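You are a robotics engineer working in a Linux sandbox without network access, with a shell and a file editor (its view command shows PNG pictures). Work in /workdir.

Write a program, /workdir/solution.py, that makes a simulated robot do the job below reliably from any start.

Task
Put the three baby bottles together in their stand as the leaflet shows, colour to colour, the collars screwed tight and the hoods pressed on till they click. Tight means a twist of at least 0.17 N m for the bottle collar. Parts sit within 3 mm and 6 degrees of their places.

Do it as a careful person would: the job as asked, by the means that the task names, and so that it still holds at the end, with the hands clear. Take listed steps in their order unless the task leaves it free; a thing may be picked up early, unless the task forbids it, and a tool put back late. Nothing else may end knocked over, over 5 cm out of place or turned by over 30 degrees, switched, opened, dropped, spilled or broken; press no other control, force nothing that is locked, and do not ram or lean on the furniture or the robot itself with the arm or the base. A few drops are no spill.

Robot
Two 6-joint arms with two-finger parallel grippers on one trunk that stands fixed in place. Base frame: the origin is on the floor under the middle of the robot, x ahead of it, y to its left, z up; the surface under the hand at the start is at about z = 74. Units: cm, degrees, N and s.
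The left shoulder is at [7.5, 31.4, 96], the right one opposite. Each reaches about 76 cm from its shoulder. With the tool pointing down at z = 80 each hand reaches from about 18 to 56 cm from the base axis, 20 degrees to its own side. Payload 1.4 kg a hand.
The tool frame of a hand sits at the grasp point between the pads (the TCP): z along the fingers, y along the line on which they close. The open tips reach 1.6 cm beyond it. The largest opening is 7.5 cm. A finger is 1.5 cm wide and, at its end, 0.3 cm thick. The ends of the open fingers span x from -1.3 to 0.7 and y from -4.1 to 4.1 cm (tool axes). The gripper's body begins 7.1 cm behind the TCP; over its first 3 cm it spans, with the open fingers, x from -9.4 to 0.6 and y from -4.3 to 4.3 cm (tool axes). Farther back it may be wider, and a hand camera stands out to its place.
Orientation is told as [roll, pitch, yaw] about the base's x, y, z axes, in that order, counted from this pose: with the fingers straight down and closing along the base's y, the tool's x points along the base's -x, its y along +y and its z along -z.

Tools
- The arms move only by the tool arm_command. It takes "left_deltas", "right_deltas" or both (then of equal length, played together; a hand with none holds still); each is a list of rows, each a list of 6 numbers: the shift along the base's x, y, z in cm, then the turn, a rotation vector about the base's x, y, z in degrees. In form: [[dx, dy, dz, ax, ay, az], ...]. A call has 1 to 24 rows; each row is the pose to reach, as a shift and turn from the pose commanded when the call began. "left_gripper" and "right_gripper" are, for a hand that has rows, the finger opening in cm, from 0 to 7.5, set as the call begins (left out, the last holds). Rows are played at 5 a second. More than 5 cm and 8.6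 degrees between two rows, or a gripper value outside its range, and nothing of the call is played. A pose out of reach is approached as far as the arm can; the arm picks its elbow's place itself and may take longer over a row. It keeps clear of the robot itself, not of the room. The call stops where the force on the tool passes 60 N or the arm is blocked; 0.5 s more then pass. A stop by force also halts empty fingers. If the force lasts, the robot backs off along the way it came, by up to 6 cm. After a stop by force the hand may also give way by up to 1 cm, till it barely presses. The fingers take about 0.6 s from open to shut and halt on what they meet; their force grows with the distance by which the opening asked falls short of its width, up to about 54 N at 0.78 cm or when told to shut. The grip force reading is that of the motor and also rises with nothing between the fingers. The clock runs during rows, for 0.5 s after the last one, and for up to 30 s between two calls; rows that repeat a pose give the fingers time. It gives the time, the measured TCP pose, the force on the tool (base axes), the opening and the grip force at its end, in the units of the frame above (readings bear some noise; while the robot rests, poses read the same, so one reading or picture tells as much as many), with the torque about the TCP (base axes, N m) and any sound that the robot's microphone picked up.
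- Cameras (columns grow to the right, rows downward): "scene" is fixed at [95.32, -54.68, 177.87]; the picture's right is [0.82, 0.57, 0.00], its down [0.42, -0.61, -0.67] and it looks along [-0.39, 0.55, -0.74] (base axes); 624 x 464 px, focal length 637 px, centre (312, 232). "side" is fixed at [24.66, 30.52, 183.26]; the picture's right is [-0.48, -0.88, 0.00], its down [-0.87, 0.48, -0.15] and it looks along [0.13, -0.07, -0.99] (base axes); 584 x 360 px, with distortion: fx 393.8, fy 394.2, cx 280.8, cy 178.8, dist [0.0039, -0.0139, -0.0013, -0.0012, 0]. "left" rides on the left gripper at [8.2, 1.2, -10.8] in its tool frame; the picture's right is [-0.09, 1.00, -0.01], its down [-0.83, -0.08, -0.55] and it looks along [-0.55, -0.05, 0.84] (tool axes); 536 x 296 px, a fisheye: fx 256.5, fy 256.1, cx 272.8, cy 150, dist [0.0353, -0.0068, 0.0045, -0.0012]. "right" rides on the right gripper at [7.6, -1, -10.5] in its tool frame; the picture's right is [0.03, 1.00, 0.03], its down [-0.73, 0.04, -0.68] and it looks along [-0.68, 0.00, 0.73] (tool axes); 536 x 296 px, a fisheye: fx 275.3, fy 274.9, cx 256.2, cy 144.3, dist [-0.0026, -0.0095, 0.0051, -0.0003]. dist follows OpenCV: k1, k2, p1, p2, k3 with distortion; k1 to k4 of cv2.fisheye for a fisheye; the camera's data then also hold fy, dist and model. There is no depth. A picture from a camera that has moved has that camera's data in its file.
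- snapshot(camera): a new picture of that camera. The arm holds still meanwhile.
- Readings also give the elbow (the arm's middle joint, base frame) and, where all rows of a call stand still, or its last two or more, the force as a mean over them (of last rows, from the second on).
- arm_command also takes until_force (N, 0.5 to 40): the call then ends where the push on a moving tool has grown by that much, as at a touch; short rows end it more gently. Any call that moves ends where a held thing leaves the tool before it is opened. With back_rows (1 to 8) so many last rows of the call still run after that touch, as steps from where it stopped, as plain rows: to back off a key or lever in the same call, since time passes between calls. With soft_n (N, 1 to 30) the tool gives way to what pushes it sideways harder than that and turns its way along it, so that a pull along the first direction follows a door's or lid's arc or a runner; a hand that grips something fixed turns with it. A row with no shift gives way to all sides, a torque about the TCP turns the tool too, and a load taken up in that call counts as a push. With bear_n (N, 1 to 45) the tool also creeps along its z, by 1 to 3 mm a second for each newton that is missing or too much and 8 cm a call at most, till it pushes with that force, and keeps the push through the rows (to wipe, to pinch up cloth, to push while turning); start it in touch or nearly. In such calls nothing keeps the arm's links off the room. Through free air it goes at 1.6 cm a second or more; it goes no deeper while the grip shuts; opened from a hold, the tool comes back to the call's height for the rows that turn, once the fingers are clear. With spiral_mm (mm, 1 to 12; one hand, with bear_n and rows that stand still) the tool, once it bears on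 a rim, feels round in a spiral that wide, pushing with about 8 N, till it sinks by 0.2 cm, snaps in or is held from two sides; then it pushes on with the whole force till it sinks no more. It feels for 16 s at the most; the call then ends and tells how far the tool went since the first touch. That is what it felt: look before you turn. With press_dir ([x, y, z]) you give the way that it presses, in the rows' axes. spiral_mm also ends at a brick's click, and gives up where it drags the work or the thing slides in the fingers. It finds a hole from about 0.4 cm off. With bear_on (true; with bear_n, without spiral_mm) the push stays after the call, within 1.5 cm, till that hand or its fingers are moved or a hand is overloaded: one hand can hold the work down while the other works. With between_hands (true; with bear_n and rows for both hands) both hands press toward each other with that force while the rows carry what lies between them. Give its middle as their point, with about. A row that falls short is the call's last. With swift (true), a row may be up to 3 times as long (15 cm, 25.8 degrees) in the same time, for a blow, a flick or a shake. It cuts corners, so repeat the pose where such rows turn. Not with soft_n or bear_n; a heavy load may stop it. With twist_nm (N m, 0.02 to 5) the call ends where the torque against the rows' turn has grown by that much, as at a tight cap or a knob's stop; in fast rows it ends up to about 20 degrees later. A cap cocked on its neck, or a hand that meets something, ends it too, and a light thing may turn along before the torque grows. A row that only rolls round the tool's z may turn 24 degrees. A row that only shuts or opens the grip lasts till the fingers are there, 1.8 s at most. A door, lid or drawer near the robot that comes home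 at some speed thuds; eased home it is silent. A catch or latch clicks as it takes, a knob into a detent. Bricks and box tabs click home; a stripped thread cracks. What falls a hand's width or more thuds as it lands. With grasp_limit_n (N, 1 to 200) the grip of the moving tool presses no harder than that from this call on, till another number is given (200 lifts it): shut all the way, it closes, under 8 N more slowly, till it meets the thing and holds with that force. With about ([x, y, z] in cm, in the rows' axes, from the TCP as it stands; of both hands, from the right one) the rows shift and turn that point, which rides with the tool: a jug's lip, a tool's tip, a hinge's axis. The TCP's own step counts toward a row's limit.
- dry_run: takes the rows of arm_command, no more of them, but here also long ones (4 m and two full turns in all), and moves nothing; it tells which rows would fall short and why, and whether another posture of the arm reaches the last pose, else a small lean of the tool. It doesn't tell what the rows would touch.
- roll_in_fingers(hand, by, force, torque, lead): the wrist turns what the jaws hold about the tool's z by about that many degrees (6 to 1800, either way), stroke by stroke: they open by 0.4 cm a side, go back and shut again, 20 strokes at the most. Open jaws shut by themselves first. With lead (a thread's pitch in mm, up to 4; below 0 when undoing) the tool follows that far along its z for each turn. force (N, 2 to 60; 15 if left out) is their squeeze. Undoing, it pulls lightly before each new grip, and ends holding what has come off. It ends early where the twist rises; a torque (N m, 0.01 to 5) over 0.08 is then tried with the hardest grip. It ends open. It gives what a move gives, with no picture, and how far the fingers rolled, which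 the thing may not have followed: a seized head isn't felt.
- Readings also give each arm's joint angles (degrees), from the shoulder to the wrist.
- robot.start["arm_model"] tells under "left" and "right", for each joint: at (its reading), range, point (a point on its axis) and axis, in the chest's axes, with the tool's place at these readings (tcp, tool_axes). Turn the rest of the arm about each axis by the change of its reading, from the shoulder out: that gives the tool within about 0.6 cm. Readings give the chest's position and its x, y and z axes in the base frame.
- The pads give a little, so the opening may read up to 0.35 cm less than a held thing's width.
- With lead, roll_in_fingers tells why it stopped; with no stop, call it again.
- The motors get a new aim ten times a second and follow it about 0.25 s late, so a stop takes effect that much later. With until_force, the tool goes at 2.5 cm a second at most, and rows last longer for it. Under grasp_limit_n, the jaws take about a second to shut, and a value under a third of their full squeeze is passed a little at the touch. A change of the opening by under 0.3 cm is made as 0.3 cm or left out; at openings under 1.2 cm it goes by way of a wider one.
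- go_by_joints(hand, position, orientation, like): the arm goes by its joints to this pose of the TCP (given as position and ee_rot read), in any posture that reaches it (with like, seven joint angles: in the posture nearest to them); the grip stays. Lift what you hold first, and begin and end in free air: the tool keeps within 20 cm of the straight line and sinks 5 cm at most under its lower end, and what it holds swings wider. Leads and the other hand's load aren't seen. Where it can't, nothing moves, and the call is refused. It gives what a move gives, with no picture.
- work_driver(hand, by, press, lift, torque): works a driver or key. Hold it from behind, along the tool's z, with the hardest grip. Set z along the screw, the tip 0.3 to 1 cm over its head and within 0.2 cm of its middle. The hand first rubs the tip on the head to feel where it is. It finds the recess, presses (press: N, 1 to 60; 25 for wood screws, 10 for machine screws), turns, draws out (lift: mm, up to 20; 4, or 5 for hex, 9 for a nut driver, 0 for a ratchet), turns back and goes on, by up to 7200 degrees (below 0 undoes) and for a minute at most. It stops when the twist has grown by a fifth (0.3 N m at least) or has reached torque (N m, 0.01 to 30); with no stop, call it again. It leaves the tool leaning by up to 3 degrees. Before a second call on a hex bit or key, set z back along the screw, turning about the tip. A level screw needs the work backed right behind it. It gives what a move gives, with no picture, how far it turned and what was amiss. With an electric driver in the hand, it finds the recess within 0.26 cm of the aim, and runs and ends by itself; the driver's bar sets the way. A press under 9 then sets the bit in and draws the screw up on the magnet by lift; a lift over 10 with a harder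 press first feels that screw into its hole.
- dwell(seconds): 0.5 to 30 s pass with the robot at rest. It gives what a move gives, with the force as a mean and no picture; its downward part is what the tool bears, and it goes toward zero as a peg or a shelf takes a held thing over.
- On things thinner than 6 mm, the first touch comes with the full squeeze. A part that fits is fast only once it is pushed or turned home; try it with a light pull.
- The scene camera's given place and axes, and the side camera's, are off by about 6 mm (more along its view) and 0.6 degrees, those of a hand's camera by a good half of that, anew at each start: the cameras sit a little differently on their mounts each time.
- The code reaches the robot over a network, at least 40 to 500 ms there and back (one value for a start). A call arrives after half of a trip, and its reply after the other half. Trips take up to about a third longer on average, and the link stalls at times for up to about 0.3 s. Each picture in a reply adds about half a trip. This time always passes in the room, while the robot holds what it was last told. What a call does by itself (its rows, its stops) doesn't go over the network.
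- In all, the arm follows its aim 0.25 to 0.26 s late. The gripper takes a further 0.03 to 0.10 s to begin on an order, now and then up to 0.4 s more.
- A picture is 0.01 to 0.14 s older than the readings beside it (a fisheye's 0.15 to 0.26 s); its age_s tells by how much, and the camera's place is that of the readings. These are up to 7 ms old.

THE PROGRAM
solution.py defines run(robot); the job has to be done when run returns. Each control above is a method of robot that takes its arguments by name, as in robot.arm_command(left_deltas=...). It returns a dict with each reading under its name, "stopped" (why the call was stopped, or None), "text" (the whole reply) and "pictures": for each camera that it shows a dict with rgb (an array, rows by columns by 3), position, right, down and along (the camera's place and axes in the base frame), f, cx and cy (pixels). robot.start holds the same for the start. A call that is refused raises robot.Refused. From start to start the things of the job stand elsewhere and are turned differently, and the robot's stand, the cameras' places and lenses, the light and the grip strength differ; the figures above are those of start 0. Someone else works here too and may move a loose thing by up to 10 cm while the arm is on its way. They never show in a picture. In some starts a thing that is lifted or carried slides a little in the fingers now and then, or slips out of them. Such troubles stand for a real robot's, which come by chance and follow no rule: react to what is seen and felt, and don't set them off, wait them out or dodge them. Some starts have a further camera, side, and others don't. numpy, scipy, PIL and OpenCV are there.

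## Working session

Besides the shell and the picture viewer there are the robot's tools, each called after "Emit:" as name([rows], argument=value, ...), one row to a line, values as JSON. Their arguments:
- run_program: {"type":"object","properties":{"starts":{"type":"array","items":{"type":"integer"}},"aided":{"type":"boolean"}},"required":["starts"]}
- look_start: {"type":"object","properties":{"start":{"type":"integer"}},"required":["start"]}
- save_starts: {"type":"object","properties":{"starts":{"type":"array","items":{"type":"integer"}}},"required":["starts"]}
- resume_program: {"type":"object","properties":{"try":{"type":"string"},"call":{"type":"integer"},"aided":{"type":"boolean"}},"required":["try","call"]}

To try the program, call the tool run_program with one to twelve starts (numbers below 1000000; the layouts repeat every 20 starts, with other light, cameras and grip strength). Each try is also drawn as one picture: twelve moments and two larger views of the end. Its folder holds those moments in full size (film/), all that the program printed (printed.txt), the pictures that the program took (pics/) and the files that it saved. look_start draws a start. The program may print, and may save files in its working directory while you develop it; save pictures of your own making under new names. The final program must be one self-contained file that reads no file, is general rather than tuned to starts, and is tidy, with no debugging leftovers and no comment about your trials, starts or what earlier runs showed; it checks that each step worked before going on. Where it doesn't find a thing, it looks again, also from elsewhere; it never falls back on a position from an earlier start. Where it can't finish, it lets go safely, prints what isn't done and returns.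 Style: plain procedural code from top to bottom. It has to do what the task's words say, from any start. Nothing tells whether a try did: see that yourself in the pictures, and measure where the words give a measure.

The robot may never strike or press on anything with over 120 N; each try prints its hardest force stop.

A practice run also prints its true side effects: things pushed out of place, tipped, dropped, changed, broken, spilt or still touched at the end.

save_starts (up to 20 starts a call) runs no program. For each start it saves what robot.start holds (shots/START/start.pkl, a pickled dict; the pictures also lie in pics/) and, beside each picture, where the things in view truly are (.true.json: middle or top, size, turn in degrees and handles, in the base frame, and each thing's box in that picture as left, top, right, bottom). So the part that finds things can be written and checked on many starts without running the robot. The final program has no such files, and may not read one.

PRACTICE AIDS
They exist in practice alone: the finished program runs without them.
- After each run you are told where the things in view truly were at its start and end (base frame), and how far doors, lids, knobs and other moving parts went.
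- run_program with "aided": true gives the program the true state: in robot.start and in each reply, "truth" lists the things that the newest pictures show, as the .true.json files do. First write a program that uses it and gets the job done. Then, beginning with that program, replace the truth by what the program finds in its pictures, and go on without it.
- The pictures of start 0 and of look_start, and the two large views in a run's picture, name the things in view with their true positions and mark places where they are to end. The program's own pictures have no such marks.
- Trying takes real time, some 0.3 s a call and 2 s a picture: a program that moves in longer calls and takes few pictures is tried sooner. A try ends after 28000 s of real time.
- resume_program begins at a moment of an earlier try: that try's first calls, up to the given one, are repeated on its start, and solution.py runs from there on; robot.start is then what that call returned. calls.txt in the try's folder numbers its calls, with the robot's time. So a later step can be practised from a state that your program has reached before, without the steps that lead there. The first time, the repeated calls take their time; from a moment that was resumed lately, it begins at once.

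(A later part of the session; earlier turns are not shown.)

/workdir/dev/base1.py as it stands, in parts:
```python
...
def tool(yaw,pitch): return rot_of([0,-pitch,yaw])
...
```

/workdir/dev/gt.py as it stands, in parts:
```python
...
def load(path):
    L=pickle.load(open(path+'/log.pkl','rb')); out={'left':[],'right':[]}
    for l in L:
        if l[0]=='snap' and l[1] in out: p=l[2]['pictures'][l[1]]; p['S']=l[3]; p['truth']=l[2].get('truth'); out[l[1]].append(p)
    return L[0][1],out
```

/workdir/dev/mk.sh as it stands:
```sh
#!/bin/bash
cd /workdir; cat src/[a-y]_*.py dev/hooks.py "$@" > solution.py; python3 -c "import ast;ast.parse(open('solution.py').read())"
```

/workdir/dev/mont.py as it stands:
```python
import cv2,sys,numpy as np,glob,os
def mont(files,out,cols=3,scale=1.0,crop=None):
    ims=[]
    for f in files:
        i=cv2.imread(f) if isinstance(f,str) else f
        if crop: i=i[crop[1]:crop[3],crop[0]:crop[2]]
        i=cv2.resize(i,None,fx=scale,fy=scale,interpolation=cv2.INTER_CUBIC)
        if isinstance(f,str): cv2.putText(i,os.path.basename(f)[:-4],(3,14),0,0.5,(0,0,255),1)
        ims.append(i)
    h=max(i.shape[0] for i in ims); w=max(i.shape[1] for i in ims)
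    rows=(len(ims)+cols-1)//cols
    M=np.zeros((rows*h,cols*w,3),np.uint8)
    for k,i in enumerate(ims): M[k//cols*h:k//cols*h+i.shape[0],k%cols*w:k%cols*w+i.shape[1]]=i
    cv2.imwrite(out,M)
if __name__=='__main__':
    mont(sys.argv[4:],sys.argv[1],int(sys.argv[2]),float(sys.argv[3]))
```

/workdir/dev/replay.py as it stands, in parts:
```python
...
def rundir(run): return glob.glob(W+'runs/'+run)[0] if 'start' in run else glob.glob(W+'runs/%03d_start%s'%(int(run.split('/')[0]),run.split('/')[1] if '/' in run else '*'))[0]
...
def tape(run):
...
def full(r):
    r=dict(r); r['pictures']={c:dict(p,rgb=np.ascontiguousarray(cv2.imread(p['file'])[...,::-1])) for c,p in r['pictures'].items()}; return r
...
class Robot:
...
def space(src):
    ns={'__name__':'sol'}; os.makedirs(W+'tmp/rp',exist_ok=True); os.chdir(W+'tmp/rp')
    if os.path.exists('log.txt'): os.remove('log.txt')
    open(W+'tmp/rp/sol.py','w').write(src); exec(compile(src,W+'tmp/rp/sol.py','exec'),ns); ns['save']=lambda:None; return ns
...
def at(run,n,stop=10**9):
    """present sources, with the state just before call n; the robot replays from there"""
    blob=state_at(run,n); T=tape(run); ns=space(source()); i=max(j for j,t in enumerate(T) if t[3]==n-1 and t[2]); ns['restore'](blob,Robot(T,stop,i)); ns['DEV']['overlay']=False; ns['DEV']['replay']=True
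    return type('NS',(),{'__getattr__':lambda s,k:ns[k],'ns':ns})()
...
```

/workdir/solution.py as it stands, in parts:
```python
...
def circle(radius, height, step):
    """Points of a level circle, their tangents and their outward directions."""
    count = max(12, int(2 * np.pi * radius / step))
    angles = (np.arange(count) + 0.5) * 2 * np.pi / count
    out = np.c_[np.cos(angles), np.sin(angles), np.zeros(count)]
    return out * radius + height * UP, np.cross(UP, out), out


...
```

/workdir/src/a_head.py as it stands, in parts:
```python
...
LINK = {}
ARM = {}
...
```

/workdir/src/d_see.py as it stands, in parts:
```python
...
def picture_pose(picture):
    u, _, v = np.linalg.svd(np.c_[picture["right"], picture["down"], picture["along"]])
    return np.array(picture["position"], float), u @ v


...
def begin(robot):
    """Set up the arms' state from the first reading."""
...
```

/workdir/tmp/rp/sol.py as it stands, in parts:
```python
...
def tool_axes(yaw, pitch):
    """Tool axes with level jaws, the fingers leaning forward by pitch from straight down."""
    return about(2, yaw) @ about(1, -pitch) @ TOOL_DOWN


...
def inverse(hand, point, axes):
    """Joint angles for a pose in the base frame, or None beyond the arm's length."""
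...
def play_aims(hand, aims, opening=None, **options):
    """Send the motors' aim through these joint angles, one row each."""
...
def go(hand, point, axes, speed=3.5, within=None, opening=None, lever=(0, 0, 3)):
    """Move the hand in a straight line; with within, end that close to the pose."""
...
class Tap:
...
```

```bash
cd /workdir; for s in 0 1 2; do echo == $s; grep -B3 -m2 "TROUBLE" runs/024_start$s/log.txt | cut -c1-250; grep "!!\|MOVED" runs/024_start$s/log.txt | cut -c1-200; done; head -20 runs/024_start2/log.txt | cut -c1-200
```

```text
== 0
[108 135]   take_hold left gven 0.58 0.17 
[110 138]    look l gbot:89 gven:90 yven:93 pven:91
[112 139]       !! arm_command ['stopped in row 1 (left hand): the held thing left the tool; the commanded pose is now the measured one']
[114 143]    TROUBLE stopped in row 1 (left hand): the held thing left the tool; the commanded pose is now the measured one gven at [40.88 52.72 10.  ] tilt 0.1 err [-0.02 -0.07  0.  ] truetilt 0
--
[121 152]   take_hold left gven 0.58 0.17 
[123 155]    look l gbot:86 gven:91 yven:X47 pven:73
[127 158]       !! arm_command ['stopped in row 3 (left hand): the held thing left the tool; the commanded pose is now the measured one']
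[129 161]    TROUBLE stopped in row 3 (left hand): the held thing left the tool; the commanded pose is now the measured one gven at [40.88 52.74  9.99] tilt 0.1 err [-0.02 -0.05 -0.01] truetilt 0
[112 139]       !! arm_command ['stopped in row 1 (left hand): the held thing left the tool; the commanded pose is now the measured one']
[127 158]       !! arm_command ['stopped in row 3 (left hand): the held thing left the tool; the commanded pose is now the measured one']
[235 277]       !! arm_command ['stopped in row 5 (left hand): the held thing left the tool; the commanded pose is now the measured one']
[250 300]       !! arm_command ['stopped in row 4 (left hand): the held thing left the tool; the commanded pose is now the measured one']
== 1
[218 273]   take_hold left ttea -0.99 0.17 
[220 275]    look l ttea:83 ttea:81 gcol:100 ghoo:92 ycol:88 yhoo:100 pcol:98 phoo:100
[226 279]       !! arm_command ['stopped in row 5 (left hand): the held thing left the tool; the commanded pose is now the measured one']
[228 284]    TROUBLE stopped in row 5 (left hand): the held thing left the tool; the commanded pose is now the measured one ttea at [31.11 -8.31  0.01] tilt 0.1 err [ 0.02 -0.01  0.01] truetilt 0
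--
[235 300]   take_hold left ttea -0.99 0.17 
[237 302]    look l ttea:90 ttea:70 gcol:100 ghoo:85 ycol:95 yhoo:100 pcol:99 phoo:96
[244 307]       !! arm_command ['stopped in row 4 (left hand): the held thing left the tool; the commanded pose is now the measured one']
[246 311]    TROUBLE stopped in row 4 (left hand): the held thing left the tool; the commanded pose is now the measured one ttea at [31.11 -8.32  0.  ] tilt 0.1 err [-0.09 -0.02 -0.1 ] truetilt 0
[226 279]       !! arm_command ['stopped in row 5 (left hand): the held thing left the tool; the commanded pose is now the measured one']
[244 307]       !! arm_command ['stopped in row 4 (left hand): the held thing left the tool; the commanded pose is now the measured one']
[258 331]       !! arm_command ['stopped in row 4 (left hand): the held thing left the tool; the commanded pose is now the measured one']
== 2
[30 40] fit_part bottle green real 34 cpu 3
[30 40]  pick left gbot 0.52 0.17 
[33 47]   look l gbot:X1 ybot:X11 yven:X6
[33 47]   TROUBLE the green bottle is not where it was gbot at [43.05 51.09 -0.  ] tilt 0.0 err [-0.05 -0.01 -0.  ] truetilt 0
[38 54] fit_part bottle green real 43 cpu 4
[38 54]  pick left gbot 0.52 0.17 
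[40 56]   look l gbot:X3 ybot:X11 yven:X9
[40 56]   TROUBLE the green bottle is not where it was gbot at [43.05 51.09 -0.  ] tilt 0.0 err [-0.05 -0.01 -0.  ] truetilt 0
[0 0] truth things 16
[2 0] survey left 
[5 6]  look l gbot:X18 gven:63 ybot:X25 pven:67
[7 9]  look l tsta:X21 gbot:X29 gven:71 ybot:X18 pbot:X3 pven:76 gcol:X31 ghoo:X22 ycol:X22 phoo:X12
[9 11]  look l gven:X27 yven:X10 pven:X20
[11 14]  look l gven:80 ttea:X15 ttea:X12 pven:X54 ttea:X16 gcol:X25 ghoo:X19 ycol:X10 yhoo:X0 pcol:X17 phoo:X9
[13 17]  look l tsta:X15 gbot:X12 ttea:X0 ybot:X19 yven:X0 ttea:X16 pbot:X4 ttea:88 gcol:X30 ghoo:X13 ycol:X21 yhoo:X14 pcol:X11
[15 20]  look l tsta:X14 ttea:X0 ttea:X7 ttea:87 gcol:X7 yhoo:X5 pcol:X13 phoo:X14
[17 22]  look l ttea:X16 ttea:X31 gcol:X15 ghoo:X22 ycol:X5 yhoo:X0 pcol:X5 phoo:X2
[17 22] survey right 
[20 28]  look r tsta:100 gbot:97 gven:75 ttea:91 ybot:90 yven:73 ttea:81 pbot:97 pven:73 ttea:76 gcol:100 ghoo:100 yhoo:100 pcol:100
[22 30]  look r tsta:100 gcol:100 ghoo:100 ycol:100 yhoo:100 pcol:100 phoo:100
[24 33]  look r tsta:100 gven:65 pbot:97 gcol:97 ghoo:100 ycol:100 yhoo:100 phoo:100
[26 35]  look r gbot:87 ttea:87 ybot:83 ttea:90 pbot:95 ttea:78 gcol:100 ghoo:100 ycol:95 pcol:100
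[28 38]  look r tsta:99 ttea:79 ttea:83 pbot:95 gcol:98 ghoo:100 ycol:100 yhoo:100 phoo:100
[30 40]  look r tsta:100 gven:56 pbot:95 pven:63 gcol:100 ghoo:100 ycol:100 yhoo:100 phoo:100
[30 40] fit_part bottle green real 34 cpu 3
[30 40]  pick left gbot 0.52 0.17 
[33 47]   look l gbot:X1 ybot:X11 yven:X6
[33 47]   TROUBLE the green bottle is not where it was gbot at [43.05 51.09 -0.  ] tilt 0.0 err [-0.05 -0.01 -0.  ] truetilt 0
```

```bash
cd /workdir && cat > dev/calls.py <<'E'
import sys; sys.path.insert(0,'/workdir/dev')
from replay import *
np.set_printoptions(precision=2,suppress=True,linewidth=200)
for name,k,r,n in tape(sys.argv[1]):
    if int(sys.argv[2])<=n<=int(sys.argv[3]):
        if name=='snapshot' or not r: print(n,name,k); continue
        h=sys.argv[4] if len(sys.argv)>4 else 'right' if 'right_deltas' in k or k.get('hand')=='right' else 'left'
        print(n,'%.1f'%r['t'],name[:3],h[0],' '.join('%s=%s'%(a[:8],'%dx%s'%(len(v),np.array(v[-1])) if 'deltas' in a else v) for a,v in k.items() if a not in('position','orientation','like','hand')),'| p',r[h+'_position'],'F',r[h+'_force'],'M',r[h+'_moment'],'w',r[h+'_gripper_width'],'g',r[h+'_grip_force'],r.get('heard') or '',(r['stopped'] or '')[:60])
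E
python3 dev/calls.py 24/0 109 115; python3 dev/calls.py 24/0 124 130;  python3 dev/calls.py 24/0 231 238; python3 dev/calls.py 24/1 219 229
```

```text
109 137.7 arm l left_del=7x[ -0.18   0.11 -10.21   0.12   0.03  -0.69] | p [40.82, 52.95, 86.27] F [0.2, -0.4, 1.2] M [-0.05, 0.04, -0.01] w 4.0 g 0.0  
110 snapshot {'camera': 'left'}
111 138.7 arm l left_del=1x[ 0.1  -0.22 -0.19 -0.63 -0.49 -0.22] | p [40.76, 52.88, 85.97] F [4.2, 3.0, 2.1] M [-0.02, 0.13, 0.02] w 4.0 g 0.0  
112 141.1 arm l left_del=8x[0. 0. 0. 0. 0. 0.] grasp_li=25 left_gri=0.0 | p [40.77, 52.92, 86.01] F [0.1, 0.4, 1.0] M [0.05, 0.0, -0.01] w 1.57 g 24.2  stopped in row 1 (left hand): the held thing left the tool; 
113 141.9 go_ l  | p [40.77, 52.92, 86.0] F [0.0, 0.4, 0.3] M [0.03, 0.01, 0.0] w 1.57 g 23.3  
114 142.7 go_ r  | p [29.46, -41.49, 100.51] F [0.1, 0.8, -0.7] M [-0.01, 0.0, 0.01] w 7.51 g 0.1  
115 144.7 arm l left_del=5x[0. 0. 0. 0. 0. 0.] grasp_li=200 left_gri=7.5 | p [40.78, 52.92, 86.0] F [-0.5, -0.2, 0.1] M [-0.02, -0.03, -0.04] w 7.49 g 0.0  
124 155.9 arm l left_del=1x[ 0.09 -0.1   0.09 -1.13 -0.18  0.07] | p [40.59, 52.9, 85.79] F [-4.7, -3.5, -0.6] M [0.05, -0.05, 0.05] w 4.0 g 0.0  
125 156.7 arm l left_del=1x[ 0.71  0.22  1.05  1.98 -1.57  0.12] | p [40.92, 52.99, 85.92] F [-4.0, -2.1, -1.2] M [0.02, -0.08, -0.07] w 4.0 g 0.1  
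126 157.5 arm l left_del=1x[-0.63 -0.73 -0.34 -1.68  1.   -0.06] | p [40.8, 52.79, 85.93] F [4.2, 3.7, 0.1] M [0.0, 0.01, -0.04] w 4.0 g 0.0  
127 159.6 arm l left_del=8x[0. 0. 0. 0. 0. 0.] grasp_li=25 left_gri=0.0 | p [40.73, 52.77, 86.05] F [-2.2, -1.4, 0.7] M [-0.02, 0.01, 0.0] w 1.55 g 25.4  stopped in row 3 (left hand): the held thing left the tool; 
128 160.4 go_ l  | p [40.67, 52.85, 86.06] F [-0.7, -0.3, 1.0] M [0.06, -0.03, 0.04] w 1.55 g 24.2  
129 161.3 go_ r  | p [29.46, -41.49, 100.51] F [-0.5, 0.4, -0.6] M [-0.03, 0.02, -0.03] w 7.51 g 0.1  
130 163.3 arm l left_del=5x[0. 0. 0. 0. 0. 0.] grasp_li=200 left_gri=7.5 | p [40.73, 52.78, 86.06] F [-0.8, 0.9, -0.6] M [0.02, -0.02, -0.04] w 7.51 g 0.0  
231 274.6 arm l left_del=1x[ 0.08  0.37 -0.31  1.41 -0.06 -0.45] | p [32.5, -2.45, 80.77] F [-3.3, 3.7, 0.4] M [-0.05, -0.02, 0.02] w 4.54 g 0.0  
232 275.8 arm l left_del=3x[-0.34  0.26 -4.63 -0.37  0.4   0.76] | p [32.42, -2.41, 76.47] F [-0.6, 1.7, 2.3] M [0.05, 0.03, -0.01] w 4.54 g 0.0  
233 snapshot {'camera': 'left'}
234 276.8 arm l left_del=1x[ 0.59 -0.24  0.13 -0.47 -0.55 -0.28] | p [32.57, -2.35, 76.33] F [-1.8, 0.7, 1.8] M [0.04, 0.02, 0.03] w 4.54 g 0.1  
235 279.3 arm l left_del=8x[0. 0. 0. 0. 0. 0.] grasp_li=3 left_gri=2.35 | p [32.7, -2.39, 76.3] F [-2.5, 1.0, 2.8] M [0.0, 0.07, 0.01] w 2.36 g 0.7  stopped in row 5 (left hand): the held thing left the tool; 
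236 280.1 go_ l  | p [32.66, -2.42, 76.33] F [0.0, -0.7, -0.2] M [0.0, 0.01, 0.01] w 2.36 g 0.9  
237 280.9 go_ r  | p [29.46, -41.49, 100.51] F [0.5, -0.1, 0.1] M [0.01, 0.02, 0.02] w 7.51 g 0.1  
238 282.9 arm l left_del=5x[0. 0. 0. 0. 0. 0.] grasp_li=200 left_gri=7.5 | p [32.67, -2.42, 76.33] F [0.2, -0.2, 0.9] M [0.02, -0.01, 0.02] w 7.45 g 0.0  
219 274.7 arm l left_del=3x[-1.35  0.39 -5.96  1.54  2.06 -0.93] | p [30.36, -9.39, 77.53] F [-0.6, 0.5, 1.7] M [0.04, -0.03, -0.02] w 4.48 g 0.0  
220 snapshot {'camera': 'left'}
221 275.9 arm l left_del=1x[ 0.04  0.13 -0.29  1.14 -0.3   0.12] | p [30.22, -9.18, 76.93] F [-5.8, 7.7, 2.0] M [-0.03, -0.05, -0.03] w 4.48 g 0.0  
222 276.9 arm l left_del=2x[ 0.47 -0.92  1.72 -2.14 -1.35  0.05] | p [30.45, -9.62, 77.46] F [-0.7, 1.9, -1.7] M [-0.08, 0.0, -0.08] w 4.48 g 0.2  
223 277.7 arm l left_del=1x[-0.48  0.42 -0.67  0.29  0.94 -1.01] | p [30.24, -9.62, 77.14] F [4.2, -7.1, -1.4] M [0.04, 0.0, 0.05] w 4.48 g 0.1  
224 278.5 arm l left_del=1x[ 0.81  0.3   0.36  0.37 -0.62  0.95] | p [30.42, -9.26, 77.21] F [-0.4, -0.5, -0.2] M [-0.03, 0.01, 0.0] w 4.48 g 0.0  
225 279.3 arm l left_del=1x[ 0.27 -0.42  0.11 -1.01 -0.46  0.64] | p [30.69, -9.59, 77.42] F [1.5, -1.8, -1.9] M [0.05, 0.1, -0.04] w 4.48 g 0.1  
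226 282.1 arm l left_del=8x[0. 0. 0. 0. 0. 0.] grasp_li=3 left_gri=2.35 | p [30.65, -9.65, 77.41] F [-1.0, 0.3, 0.3] M [-0.02, -0.01, 0.02] w 2.39 g 1.7  stopped in row 5 (left hand): the held thing left the tool; 
227 283.0 go_ l  | p [30.62, -9.67, 77.42] F [0.5, 0.2, 0.8] M [0.0, 0.06, -0.02] w 2.39 g 1.2  
228 283.8 go_ r  | p [29.75, -40.69, 100.81] F [-0.2, 0.8, -0.4] M [0.0, 0.02, -0.01] w 7.5 g 0.1  
229 285.8 arm l left_del=5x[0. 0. 0. 0. 0. 0.] grasp_li=200 left_gri=7.5 | p [30.63, -9.66, 77.42] F [-0.3, -0.3, 0.4] M [0.0, -0.01, 0.0] w 7.49 g 0.0  
```

```bash
cd /workdir && cat > dev/aimdata.py <<'E'
import sys; sys.path.insert(0,'/workdir/dev')
from replay import *
def aimdata(run):
    d=rundir(run); ns=space(open(d+'/solution.py').read()); ns['checkpoint']=lambda:None; ns['overlay']=lambda *a,**k:None
    D=[]; pa=ns['play_aims']
    def f(h,aims,opening=None,**o):
        A=ns['ARM'][h]; q,a=A['q'].copy(),A['aim'].copy(); who=sys._getframe(1).f_code.co_name; pl=A['play'].copy()
        pa(h,aims,opening,**o); D.append(dict(h=h,q0=q,a0=a,aims=np.array(aims),q1=A['q'].copy(),who=who,n=ns['DEV']['n'],play=pl,held=[t['kind'] for t in ns['held_by'](h)]))
    ns['play_aims']=f
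    try: ns['run'](Robot(tape(run),10**9))
    except Stop: pass
    return D
if __name__=='__main__':
    pickle.dump({r:aimdata(r) for r in sys.argv[1:]},open('/workdir/tmp/aims.pkl','wb'))
E
python3 dev/aimdata.py 24/0 24/1 23/0 && cat > tmp/t.py <<'E'
import pickle,numpy as np,cv2
D=pickle.load(open('/workdir/tmp/aims.pkl','rb'))
im=np.full((2*400,3*500,3),255,np.uint8)
for j in range(6):
    ox,oy=j%3*500+30,j//3*400+370
    for g in np.arange(0,2.3,.25): cv2.line(im,(ox+int(g*200),oy),(ox+int(g*200),oy-350),(225,225,225)); cv2.line(im,(ox,oy-int(min(g,1.75)*200)),(ox+450,oy-int(min(g,1.75)*200)),(225,225,225))
    cv2.line(im,(ox,oy),(ox+350,oy-350),(0,0,0)); cv2.putText(im,'j%d'%j,(ox+10,oy-330),0,.7,(0,0,0),2)
    for r,L in D.items():
        for d in L:
            if d['who']!='settle' or d['h']!='left': continue
            a=np.degrees(d['aims'][-1][j]-d['q0'][j]); m=np.degrees(d['q1'][j]-d['q0'][j]); ch=np.degrees(d['aims'][-1][j]-d['a0'][j])
            s=np.sign(a); c=(0,0,255) if r.endswith('0') else (255,0,0)
            cv2.circle(im,(ox+int(a*s*200),oy-int(m*s*200)),1 if abs(ch)<.01 else 2+int(abs(ch)*3),c,1)
cv2.imwrite('/workdir/tmp/m.png',im)
E
python3 tmp/t.py
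```

```text
(no output)
```

View /workdir/tmp/m.png

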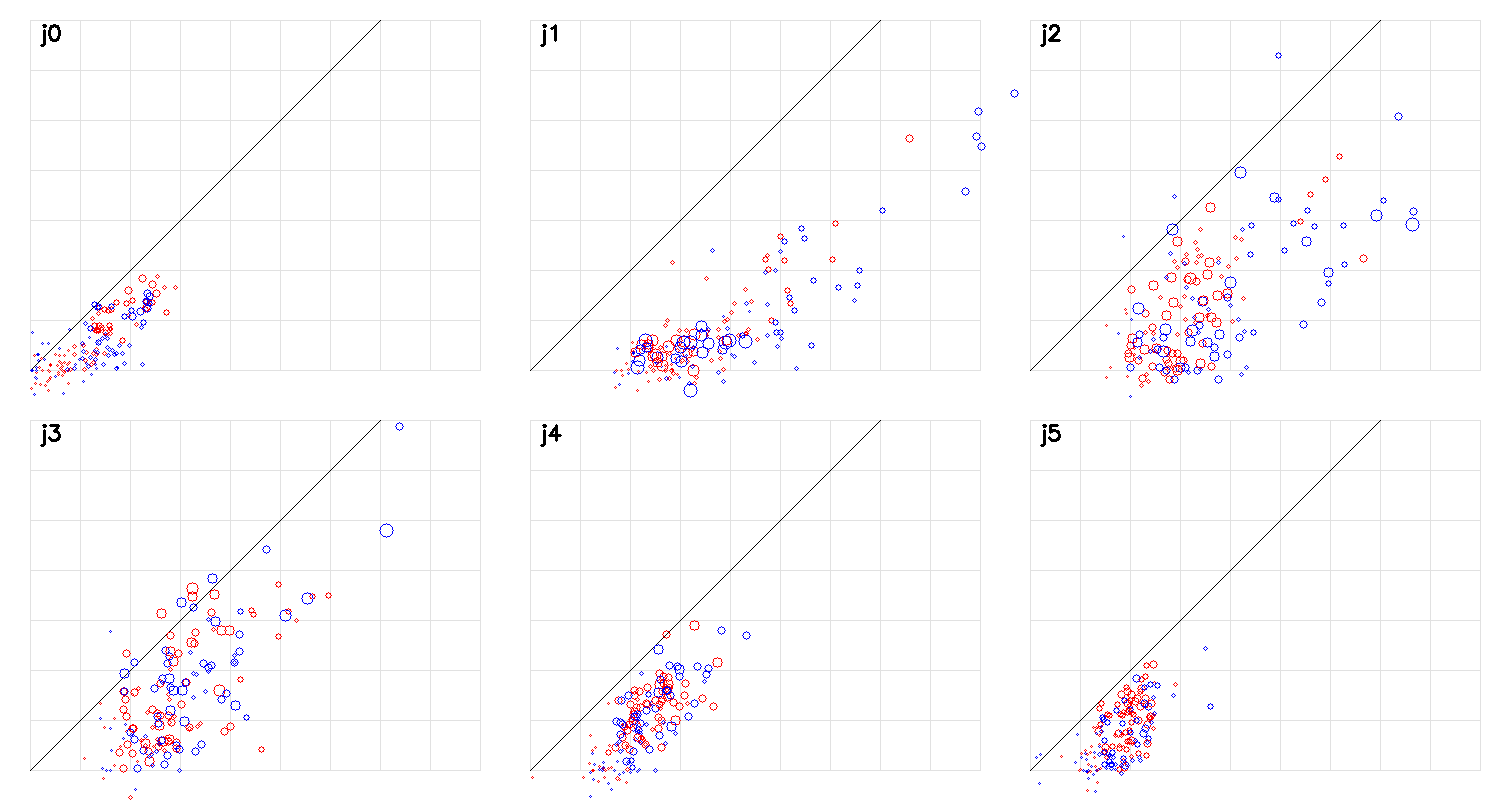

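```bash
cd /workdir && cat > tmp/t.py <<'E'
import pickle,numpy as np,cv2
np.set_printoptions(precision=2,suppress=True,linewidth=200)
D=pickle.load(open('/workdir/tmp/aims.pkl','rb'))
im=np.full((2*400,3*500,3),255,np.uint8)
for j in range(6):
    ox,oy=j%3*500+250,j//3*400+200
    for g in np.arange(-1.5,1.6,.25): c=(225,225,225) if abs(g)>.01 else (0,0,0); cv2.line(im,(ox+int(g*150),oy+190),(ox+int(g*150),oy-190),c); cv2.line(im,(ox-225,oy-int(g*125)),(ox+225,oy-int(g*125)),c)
    cv2.putText(im,'j%d'%j,(ox-200,oy-160),0,.7,(0,0,0),2)
    for r,L in D.items():
        for d in L:
            if d['h']!='left': continue
            res=np.degrees(d['aims'][-1][j]-d['q1'][j]); m=np.degrees(d['q1'][j]-d['q0'][j])
            if d['who']=='follow':
                A=np.vstack([d['a0'],d['aims']])[:,j]; v=np.degrees(A[-1]-A[-2]); m=np.sign(v)*(1+min(abs(v),2)/4)
            c=(0,0,255) if r.endswith('0') else (255,0,0)
            cv2.circle(im,(ox+int(m*150),oy-int(res*125)),1 if d['who']=='set_jaws' else 2,(0,160,0) if d['who']=='set_jaws' else c,1)
cv2.imwrite('/workdir/tmp/m.png',im)
for d in D['24/1']:
    if 216<d['n']<227 or 236<d['n']<245: print(d['n'],d['who'][:3],len(d['aims']),'aim-q0',np.degrees(d['aims'][-1]-d['q0']),'mv',np.degrees(d['q1']-d['q0']),'res',np.degrees(d['aims'][-1]-d['q1']))
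E
python3 tmp/t.py
```

```text
217 set 1 aim-q0 [ 0.6   2.26 -0.99  0.64  1.08 -0.57] mv [ 0.34  1.12 -0.08  0.27  0.68 -0.42] res [ 0.26  1.13 -0.91  0.36  0.4  -0.15]
218 set 2 aim-q0 [ 0.38 -0.8  -1.39 -0.47  0.45  0.45] mv [ 0.18  0.1  -0.8  -0.4   0.15  0.11] res [ 0.2  -0.91 -0.59 -0.08  0.3   0.34]
219 fol 3 aim-q0 [-0.61  4.34  4.12 -7.63 -0.63  0.44] mv [-0.4   3.02  4.55 -7.37 -0.38  0.1 ] res [-0.21  1.32 -0.43 -0.26 -0.25  0.34]
221 set 1 aim-q0 [-0.39  2.18 -1.37  0.64  0.65  0.46] mv [-0.08  0.9  -0.23  0.24  0.18 -0.02] res [-0.32  1.28 -1.13  0.4   0.47  0.48]
222 set 2 aim-q0 [-0.42 -0.54 -1.84  0.4   0.54  0.62] mv [-0.08 -0.02 -1.27  0.7   0.2   0.37] res [-0.34 -0.52 -0.57 -0.29  0.35  0.25]
223 set 1 aim-q0 [-0.34 -0.52  1.05 -1.18 -0.53 -0.57] mv [-0.15 -0.09  0.99 -1.11 -0.27 -0.34] res [-0.19 -0.42  0.06 -0.08 -0.26 -0.24]
224 set 1 aim-q0 [ 0.59 -0.42 -0.85  0.82  0.48 -0.24] mv [ 0.39  0.01 -0.23  0.82  0.05 -0.18] res [ 0.2  -0.44 -0.62 -0.    0.44 -0.05]
225 set 1 aim-q0 [ 0.26 -0.44 -0.82 -0.89  0.44  0.54] mv [ 0.06 -0.11 -0.27 -0.52  0.05  0.13] res [ 0.2  -0.32 -0.55 -0.38  0.39  0.41]
238 set 1 aim-q0 [ 0.51  1.65 -0.84  0.75  0.67 -0.5 ] mv [ 0.3   0.5  -0.    0.11  0.24 -0.19] res [ 0.21  1.15 -0.83  0.64  0.43 -0.31]
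239 set 1 aim-q0 [ 0.29  1.25 -1.24  0.89 -0.52 -0.31] mv [ 0.02  0.6  -0.86  0.76 -0.22 -0.02] res [ 0.27  0.66 -0.39  0.14 -0.3  -0.29]
240 set 1 aim-q0 [ 0.34 -1.08  0.92 -1.03 -0.3  -0.29] mv [ 0.09 -0.15  0.07 -0.33  0.01  0.01] res [ 0.25 -0.93  0.85 -0.7  -0.31 -0.29]
241 set 1 aim-q0 [ 0.25 -1.41  1.27 -1.02 -0.31 -0.29] mv [ 0.06 -0.13  0.6  -0.58 -0.09  0.04] res [ 0.19 -1.28  0.67 -0.45 -0.22 -0.33]
242 set 1 aim-q0 [-0.41 -1.64 -0.68  0.76  0.49 -0.4 ] mv [-0.32 -0.43 -0.21  0.84  0.38 -0.08] res [-0.08 -1.21 -0.47 -0.08  0.11 -0.32]
243 set 1 aim-q0 [-0.19  0.58 -0.47 -0.98 -0.69 -0.32] mv [-0.01  0.15 -0.67 -0.39 -0.4  -0.09] res [-0.18  0.42  0.2  -0.59 -0.29 -0.23]
```

View /workdir/tmp/m.png

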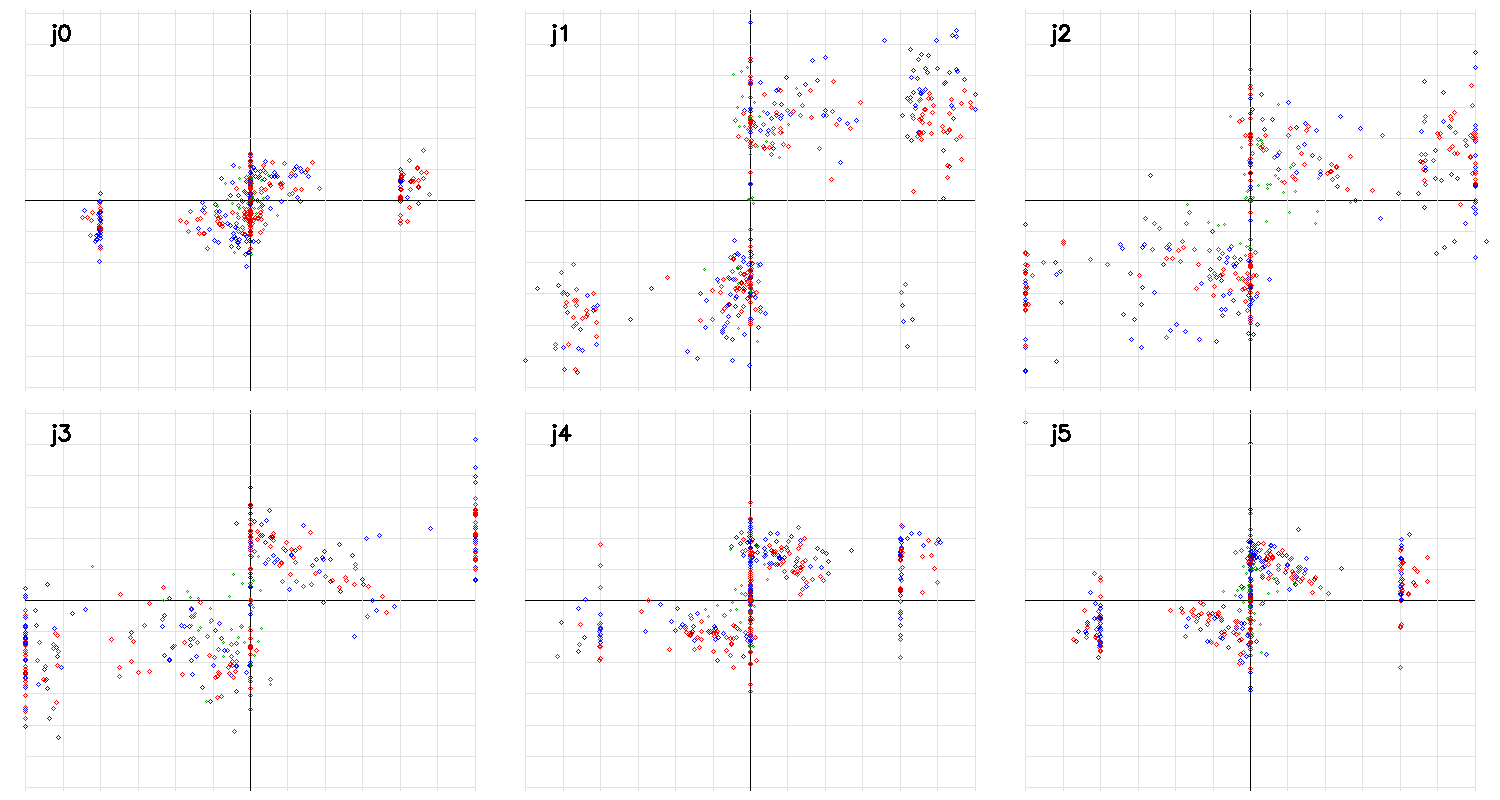

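```bash
cd /workdir && cat > dev/stair.py <<'E'
def run(robot):
    begin(Tap(robot)); h='left'; A=ARM[h]; R=[]
    go(h,np.array([40,25,19.]),tool_axes(0,np.radians(15)))
    def step(d,n=1,tag=''):
        play_aims(h,list(np.linspace(A['aim'],A['aim']+np.radians(d),n+1)[1:])); R.append((tag,A['aim'].copy(),A['q'].copy(),LINK['now'][h+'_joint angles']))
    for j in (0,1,2,3):
        play_aims(h,[A['q']]); d=np.eye(6)[j]*(.06 if j==0 else .12)
        for s,n in ((1,16),(-1,26),(1,20)):
            for _ in range(n): step(s*d,1,'j%d'%j)
    play_aims(h,[A['q']]); d=np.array([.06,.12,.12,-.1,.08,.08])
    for s,n in ((1,16),(0,5),(-1,26),(0,5),(1,20)):
        for _ in range(n): step(s*d,1,'all')
    pickle.dump(R,open('stair.pkl','wb'))
E
bash dev/mk.sh dev/stair.py
```

```text
(no output)
```

Emit:
run_program(starts=[1], aided=true)

```text
start 1: the program ran to its end; ended at 271 s after 326 calls; force stops 0; side effects: none; picture: runs/025_start1/film.png
truly, at the start (base frame, cm): bottle stand middle [45.0, 19.5, 76.0], turned -111.0 degrees; vented baby bottle middle [35.1, 65.5, 80.4], turned -113.0 degrees; vent tube middle [46.3, 48.8, 80.8], turned 125.0 degrees; latex teat middle [29.0, 9.8, 76.2], turned -63.0 degrees; vented baby bottle middle [28.7, 44.3, 80.4], turned -109.0 degrees; vent tube middle [45.7, 61.8, 80.8], turned 73.0 degrees; latex teat middle [31.1, -8.3, 76.2], turned -75.0 degrees; vented baby bottle middle [31.0, 52.0, 80.4], turned -75.0 degrees; vent tube middle [46.0, 55.3, 80.8], turned 52.0 degrees; latex teat middle [32.4, -13.7, 76.2], turned -65.0 degrees; bottle collar middle [41.3, -9.3, 75.4], turned -134.0 degrees; bottle hood middle [50.0, 2.7, 76.8], turned -58.0 degrees; bottle collar middle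 [36.6, -17.4, 75.4], turned -102.0 degrees; bottle hood middle [57.2, -2.2, 76.8], turned -78.0 degrees; bottle collar middle [41.7, -0.7, 75.4], turned -76.0 degrees; bottle hood middle [50.6, -7.4, 76.8], turned -84.0 degrees
truly, at the end (base frame, cm): bottle stand middle [45.0, 19.5, 76.0], turned -111.0 degrees; vented baby bottle middle [35.1, 65.5, 80.4], turned -113.0 degrees; vent tube middle [46.3, 48.8, 80.8], turned 125.0 degrees; latex teat middle [29.0, 9.8, 76.2], turned -63.0 degrees; vented baby bottle middle [28.7, 44.3, 80.4], turned -109.0 degrees; vent tube middle [45.7, 61.8, 80.8], turned 73.0 degrees; latex teat middle [31.1, -8.3, 76.2], turned -75.0 degrees; vented baby bottle middle [31.0, 52.0, 80.4], turned -75.0 degrees; vent tube middle [46.0, 55.3, 80.8], turned 52.0 degrees; latex teat middle [32.4, -13.7, 76.2], turned -65.0 degrees; bottle collar middle [41.3, -9.3, 75.4], turned -134.0 degrees; bottle hood middle [50.0, 2.7, 76.8], turned -58.0 degrees; bottle collar middle [36.6, -17.4, 75.4], turned -102.0 degrees; bottle hood middle [57.2, -2.2, 76.8], turned -78.0 degrees; bottle collar middle [41.7, -0.7, 75.4], turned -76.0 degrees; bottle hood middle [50.6, -7.4, 76.8], turned -84.0 degrees
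```

```bash
cd /workdir && cat > tmp/t.py <<'E'
import pickle,numpy as np,cv2,glob
R=pickle.load(open(sorted(glob.glob('/workdir/runs/*/stair.pkl'))[-1],'rb'))
im=np.full((2*400,5*320,3),255,np.uint8)
for k,(tag,j) in enumerate([('j0',0),('j1',1),('j2',2),('j3',3),('all',5),('all',0),('all',1),('all',2),('all',3),('all',4)]):
    ox,oy=k%5*320+15,k//5*400+220
    a=np.degrees([r[1][j] for r in R if r[0]==tag]); q=np.degrees([r[2][j] for r in R if r[0]==tag]); a-=q[0]; q-=q[0]
    for g in np.arange(-1.5,2.1,.5): cv2.line(im,(ox,oy-int(g*100)),(ox+290,oy-int(g*100)),(220,220,220))
    cv2.putText(im,'%s %d'%(tag,j),(ox+150,oy-180),0,.6,(0,0,0),1)
    for i in range(len(a)): cv2.circle(im,(ox+4*i,oy-int(a[i]*100)),1,(0,0,0),-1); cv2.circle(im,(ox+4*i,oy-int(q[i]*100)),2,(0,0,255),-1)
cv2.imwrite('/workdir/tmp/m.png',im)
E
python3 tmp/t.py
```

```text
(no output)
```

View /workdir/tmp/m.png

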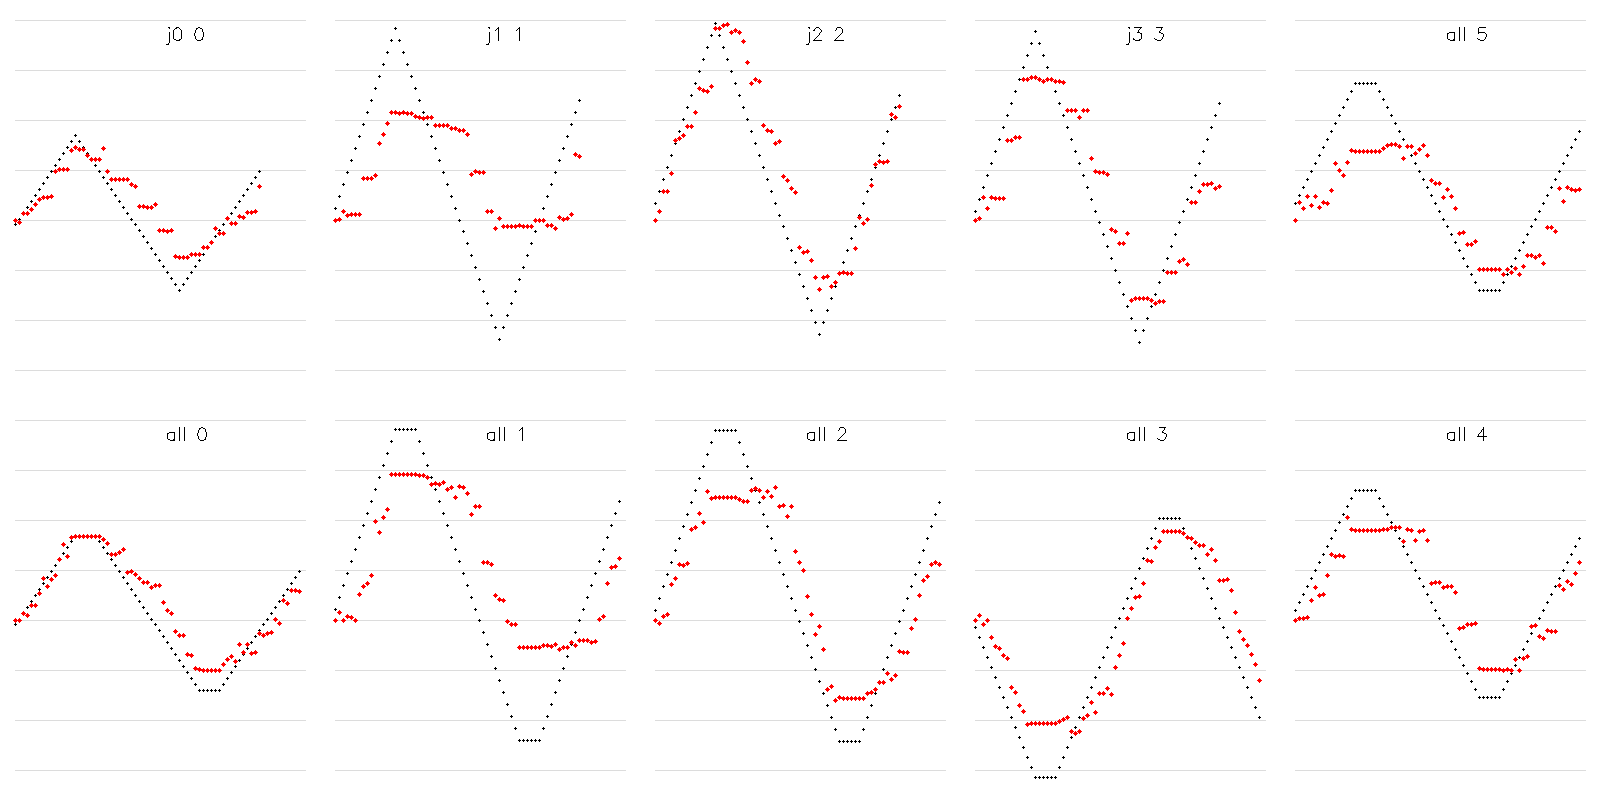

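```bash
cd /workdir && cat > tmp/t.py <<'E'
import sys; sys.path.insert(0,'/workdir/dev')
from replay import *
np.set_printoptions(precision=3,suppress=True,linewidth=200)
for run in ('24/0','24/1'):
  s=at(run,3); T=tape(run); np.set_printoptions(precision=3)
  for h in ('left','right'):
    X=[]
    for a,b in zip(T,T[1:]):
        if a[0]=='arm_command' and b[0]=='snapshot' and b[1]['camera']==h:
            r=a[2]; ax=s.Rotation.from_euler('xyz',r[h+'_ee_rot'],degrees=True).as_matrix(); qp=s.inverse(h,np.array(r[h+'_position']),ax@s.TOOL_DOWN)
            pl,A=s.picture_pose(b[2]['pictures'][h]); M=s.ARM[h]['mount']; tool=A@M[1].T; qs=s.inverse(h,pl-tool@M[0],tool)
            X.append((np.degrees(qp),np.degrees(qs),np.array(r[h+'_joint angles'])[[0,1,3,4,5,6]]))
    X=np.array(X); print(run,h,len(X),X[5]); d=X[:,0]-X[:,1]; print('pose-snap',d.mean(0),d.std(0))
    sg=np.sign([np.corrcoef(X[:,2,j],X[:,1,j])[0,1] for j in range(6)]); 
    for k in (0,1): d=X[:,k]-sg*X[:,2]; print('pose snap'.split()[k],'-joint',sg,d.mean(0),d.std(0))
print(T[3][2]['text']); print({k:v for k,v in T[1][2]['pictures']['left'].items()})
E
python3 tmp/t.py
```

```text
24/0 left 61 [[-44.66    2.581  95.593  77.613  -4.188  -8.733]
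 [-44.746   2.512  95.675  77.498  -4.195  -8.664]
 [ 44.7     2.6    95.6    77.6    85.8    -8.7  ]]
pose-snap [ 0.025  0.014 -0.07   0.089 -0.032  0.004] [0.037 0.06  0.082 0.062 0.048 0.038]
pose -joint [-1.  1.  1.  1.  1.  1.] [  0.001   0.017  -0.027   0.023 -90.001   0.007] [0.033 0.047 0.075 0.058 0.046 0.041]
snap -joint [-1.  1.  1.  1.  1.  1.] [ -0.025   0.003   0.043  -0.066 -89.969   0.003] [0.044 0.053 0.062 0.044 0.049 0.034]
24/0 right 6 [[ 56.939  15.063  79.255  63.776  -6.493 -16.421]
 [ 56.861  15.152  79.18   63.781  -6.347 -16.305]
 [ 56.9    15.1    79.3    63.8    96.4    16.4  ]]
pose-snap [ 0.005 -0.062  0.038  0.013 -0.016 -0.003] [0.051 0.025 0.049 0.029 0.065 0.062]
pose -joint [ 1.  1.  1.  1. -1. -1.] [ 0.013  0.011 -0.01   0.009 90.     0.031] [0.03  0.03  0.044 0.031 0.051 0.06 ]
snap -joint [ 1.  1.  1.  1. -1. -1.] [ 0.008  0.073 -0.048 -0.004 90.016  0.035] [0.04  0.031 0.061 0.052 0.035 0.037]
24/1 left 66 [[-47.653   1.713  95.025  76.098  -0.745  -7.487]
 [-47.679   1.71   94.94   76.175  -0.709  -7.425]
 [ 47.7     1.7    95.1    76.1    89.3    -7.4  ]]
pose-snap [-0.018 -0.002  0.052 -0.09  -0.017  0.011] [0.04  0.054 0.089 0.08  0.038 0.039]
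pose -joint [-1.  1.  1.  1.  1.  1.] [  0.003  -0.001  -0.     -0.005 -89.999   0.008] [0.035 0.054 0.069 0.063 0.043 0.043]
snap -joint [-1.  1.  1.  1.  1.  1.] [  0.022   0.001  -0.052   0.085 -89.982  -0.003] [0.048 0.049 0.074 0.072 0.038 0.036]
24/1 right 6 [[53.704 18.127 75.683 69.678 -4.404 -9.304]
 [53.677 18.137 75.627 69.672 -4.371 -9.272]
 [53.7   18.1   75.7   69.6   94.3    9.2  ]]
pose-snap [-0.03  -0.015  0.052 -0.016  0.015  0.074] [0.042 0.035 0.054 0.037 0.034 0.053]
pose -joint [ 1.  1.  1.  1. -1. -1.] [-0.013  0.019 -0.031  0.008 90.006  0.005] [0.026 0.025 0.04  0.065 0.052 0.051]
snap -joint [ 1.  1.  1.  1. -1. -1.] [ 0.017  0.034 -0.083  0.024 89.991 -0.068] [0.042 0.028 0.035 0.036 0.045 0.032]
t: 3.1
left_position: [25.96, 46.28, 96.79]
left_ee_rot: [0.2, 0.9, 0.2]
left_force: [-0.3, -0.1, -0.6]
left_moment: [-0.03, 0.0, 0.01]
left_gripper_width: 7.5
left_grip_force: 0.1
left_joint angles: [-33.4, 5.2, 0.0, 102.1, 73.4, 90.6, -33.2]
left_elbow: [9.7, 32.39, 122.3]
right_position: [29.45, -41.21, 100.4]
right_ee_rot: [-0.8, -5.0, -25.4]
right_force: [3.3, -0.4, 1.5]
right_moment: [-0.03, -0.04, -0.06]
right_gripper_width: 7.5
right_grip_force: 0.0
right_joint angles: [-25.1, 2.6, 0.0, 95.9, 76.5, 90.8, 0.2]
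right_elbow: [8.89, -31.32, 122.4]
right joints allow a turn about the tool's z of: [120.0, -120.0]
chest position: [0.01, 0.01, 96.0]
chest axes: [[1.0, 0.0, 0.0], [0.0, 1.0, 0.0], [0.0, 0.0, 1.0]]
{'position': array([ 17.17,  46.93, 107.89]), 'right': array([-0.012,  1.   , -0.024]), 'down': array([0.768, 0.025, 0.64 ]), 'along': array([ 0.641, -0.01 , -0.768]), 'f': 255.8, 'cx': 259.1, 'cy': 145.0, 'fy': 255.4, 'dist': array([ 0.012, -0.003,  0.002, -0.001]), 'model': 'fisheye', 'age_s': 0.215, 'file': '/workdir/runs/024_start1/pics/001_left.png'}
```

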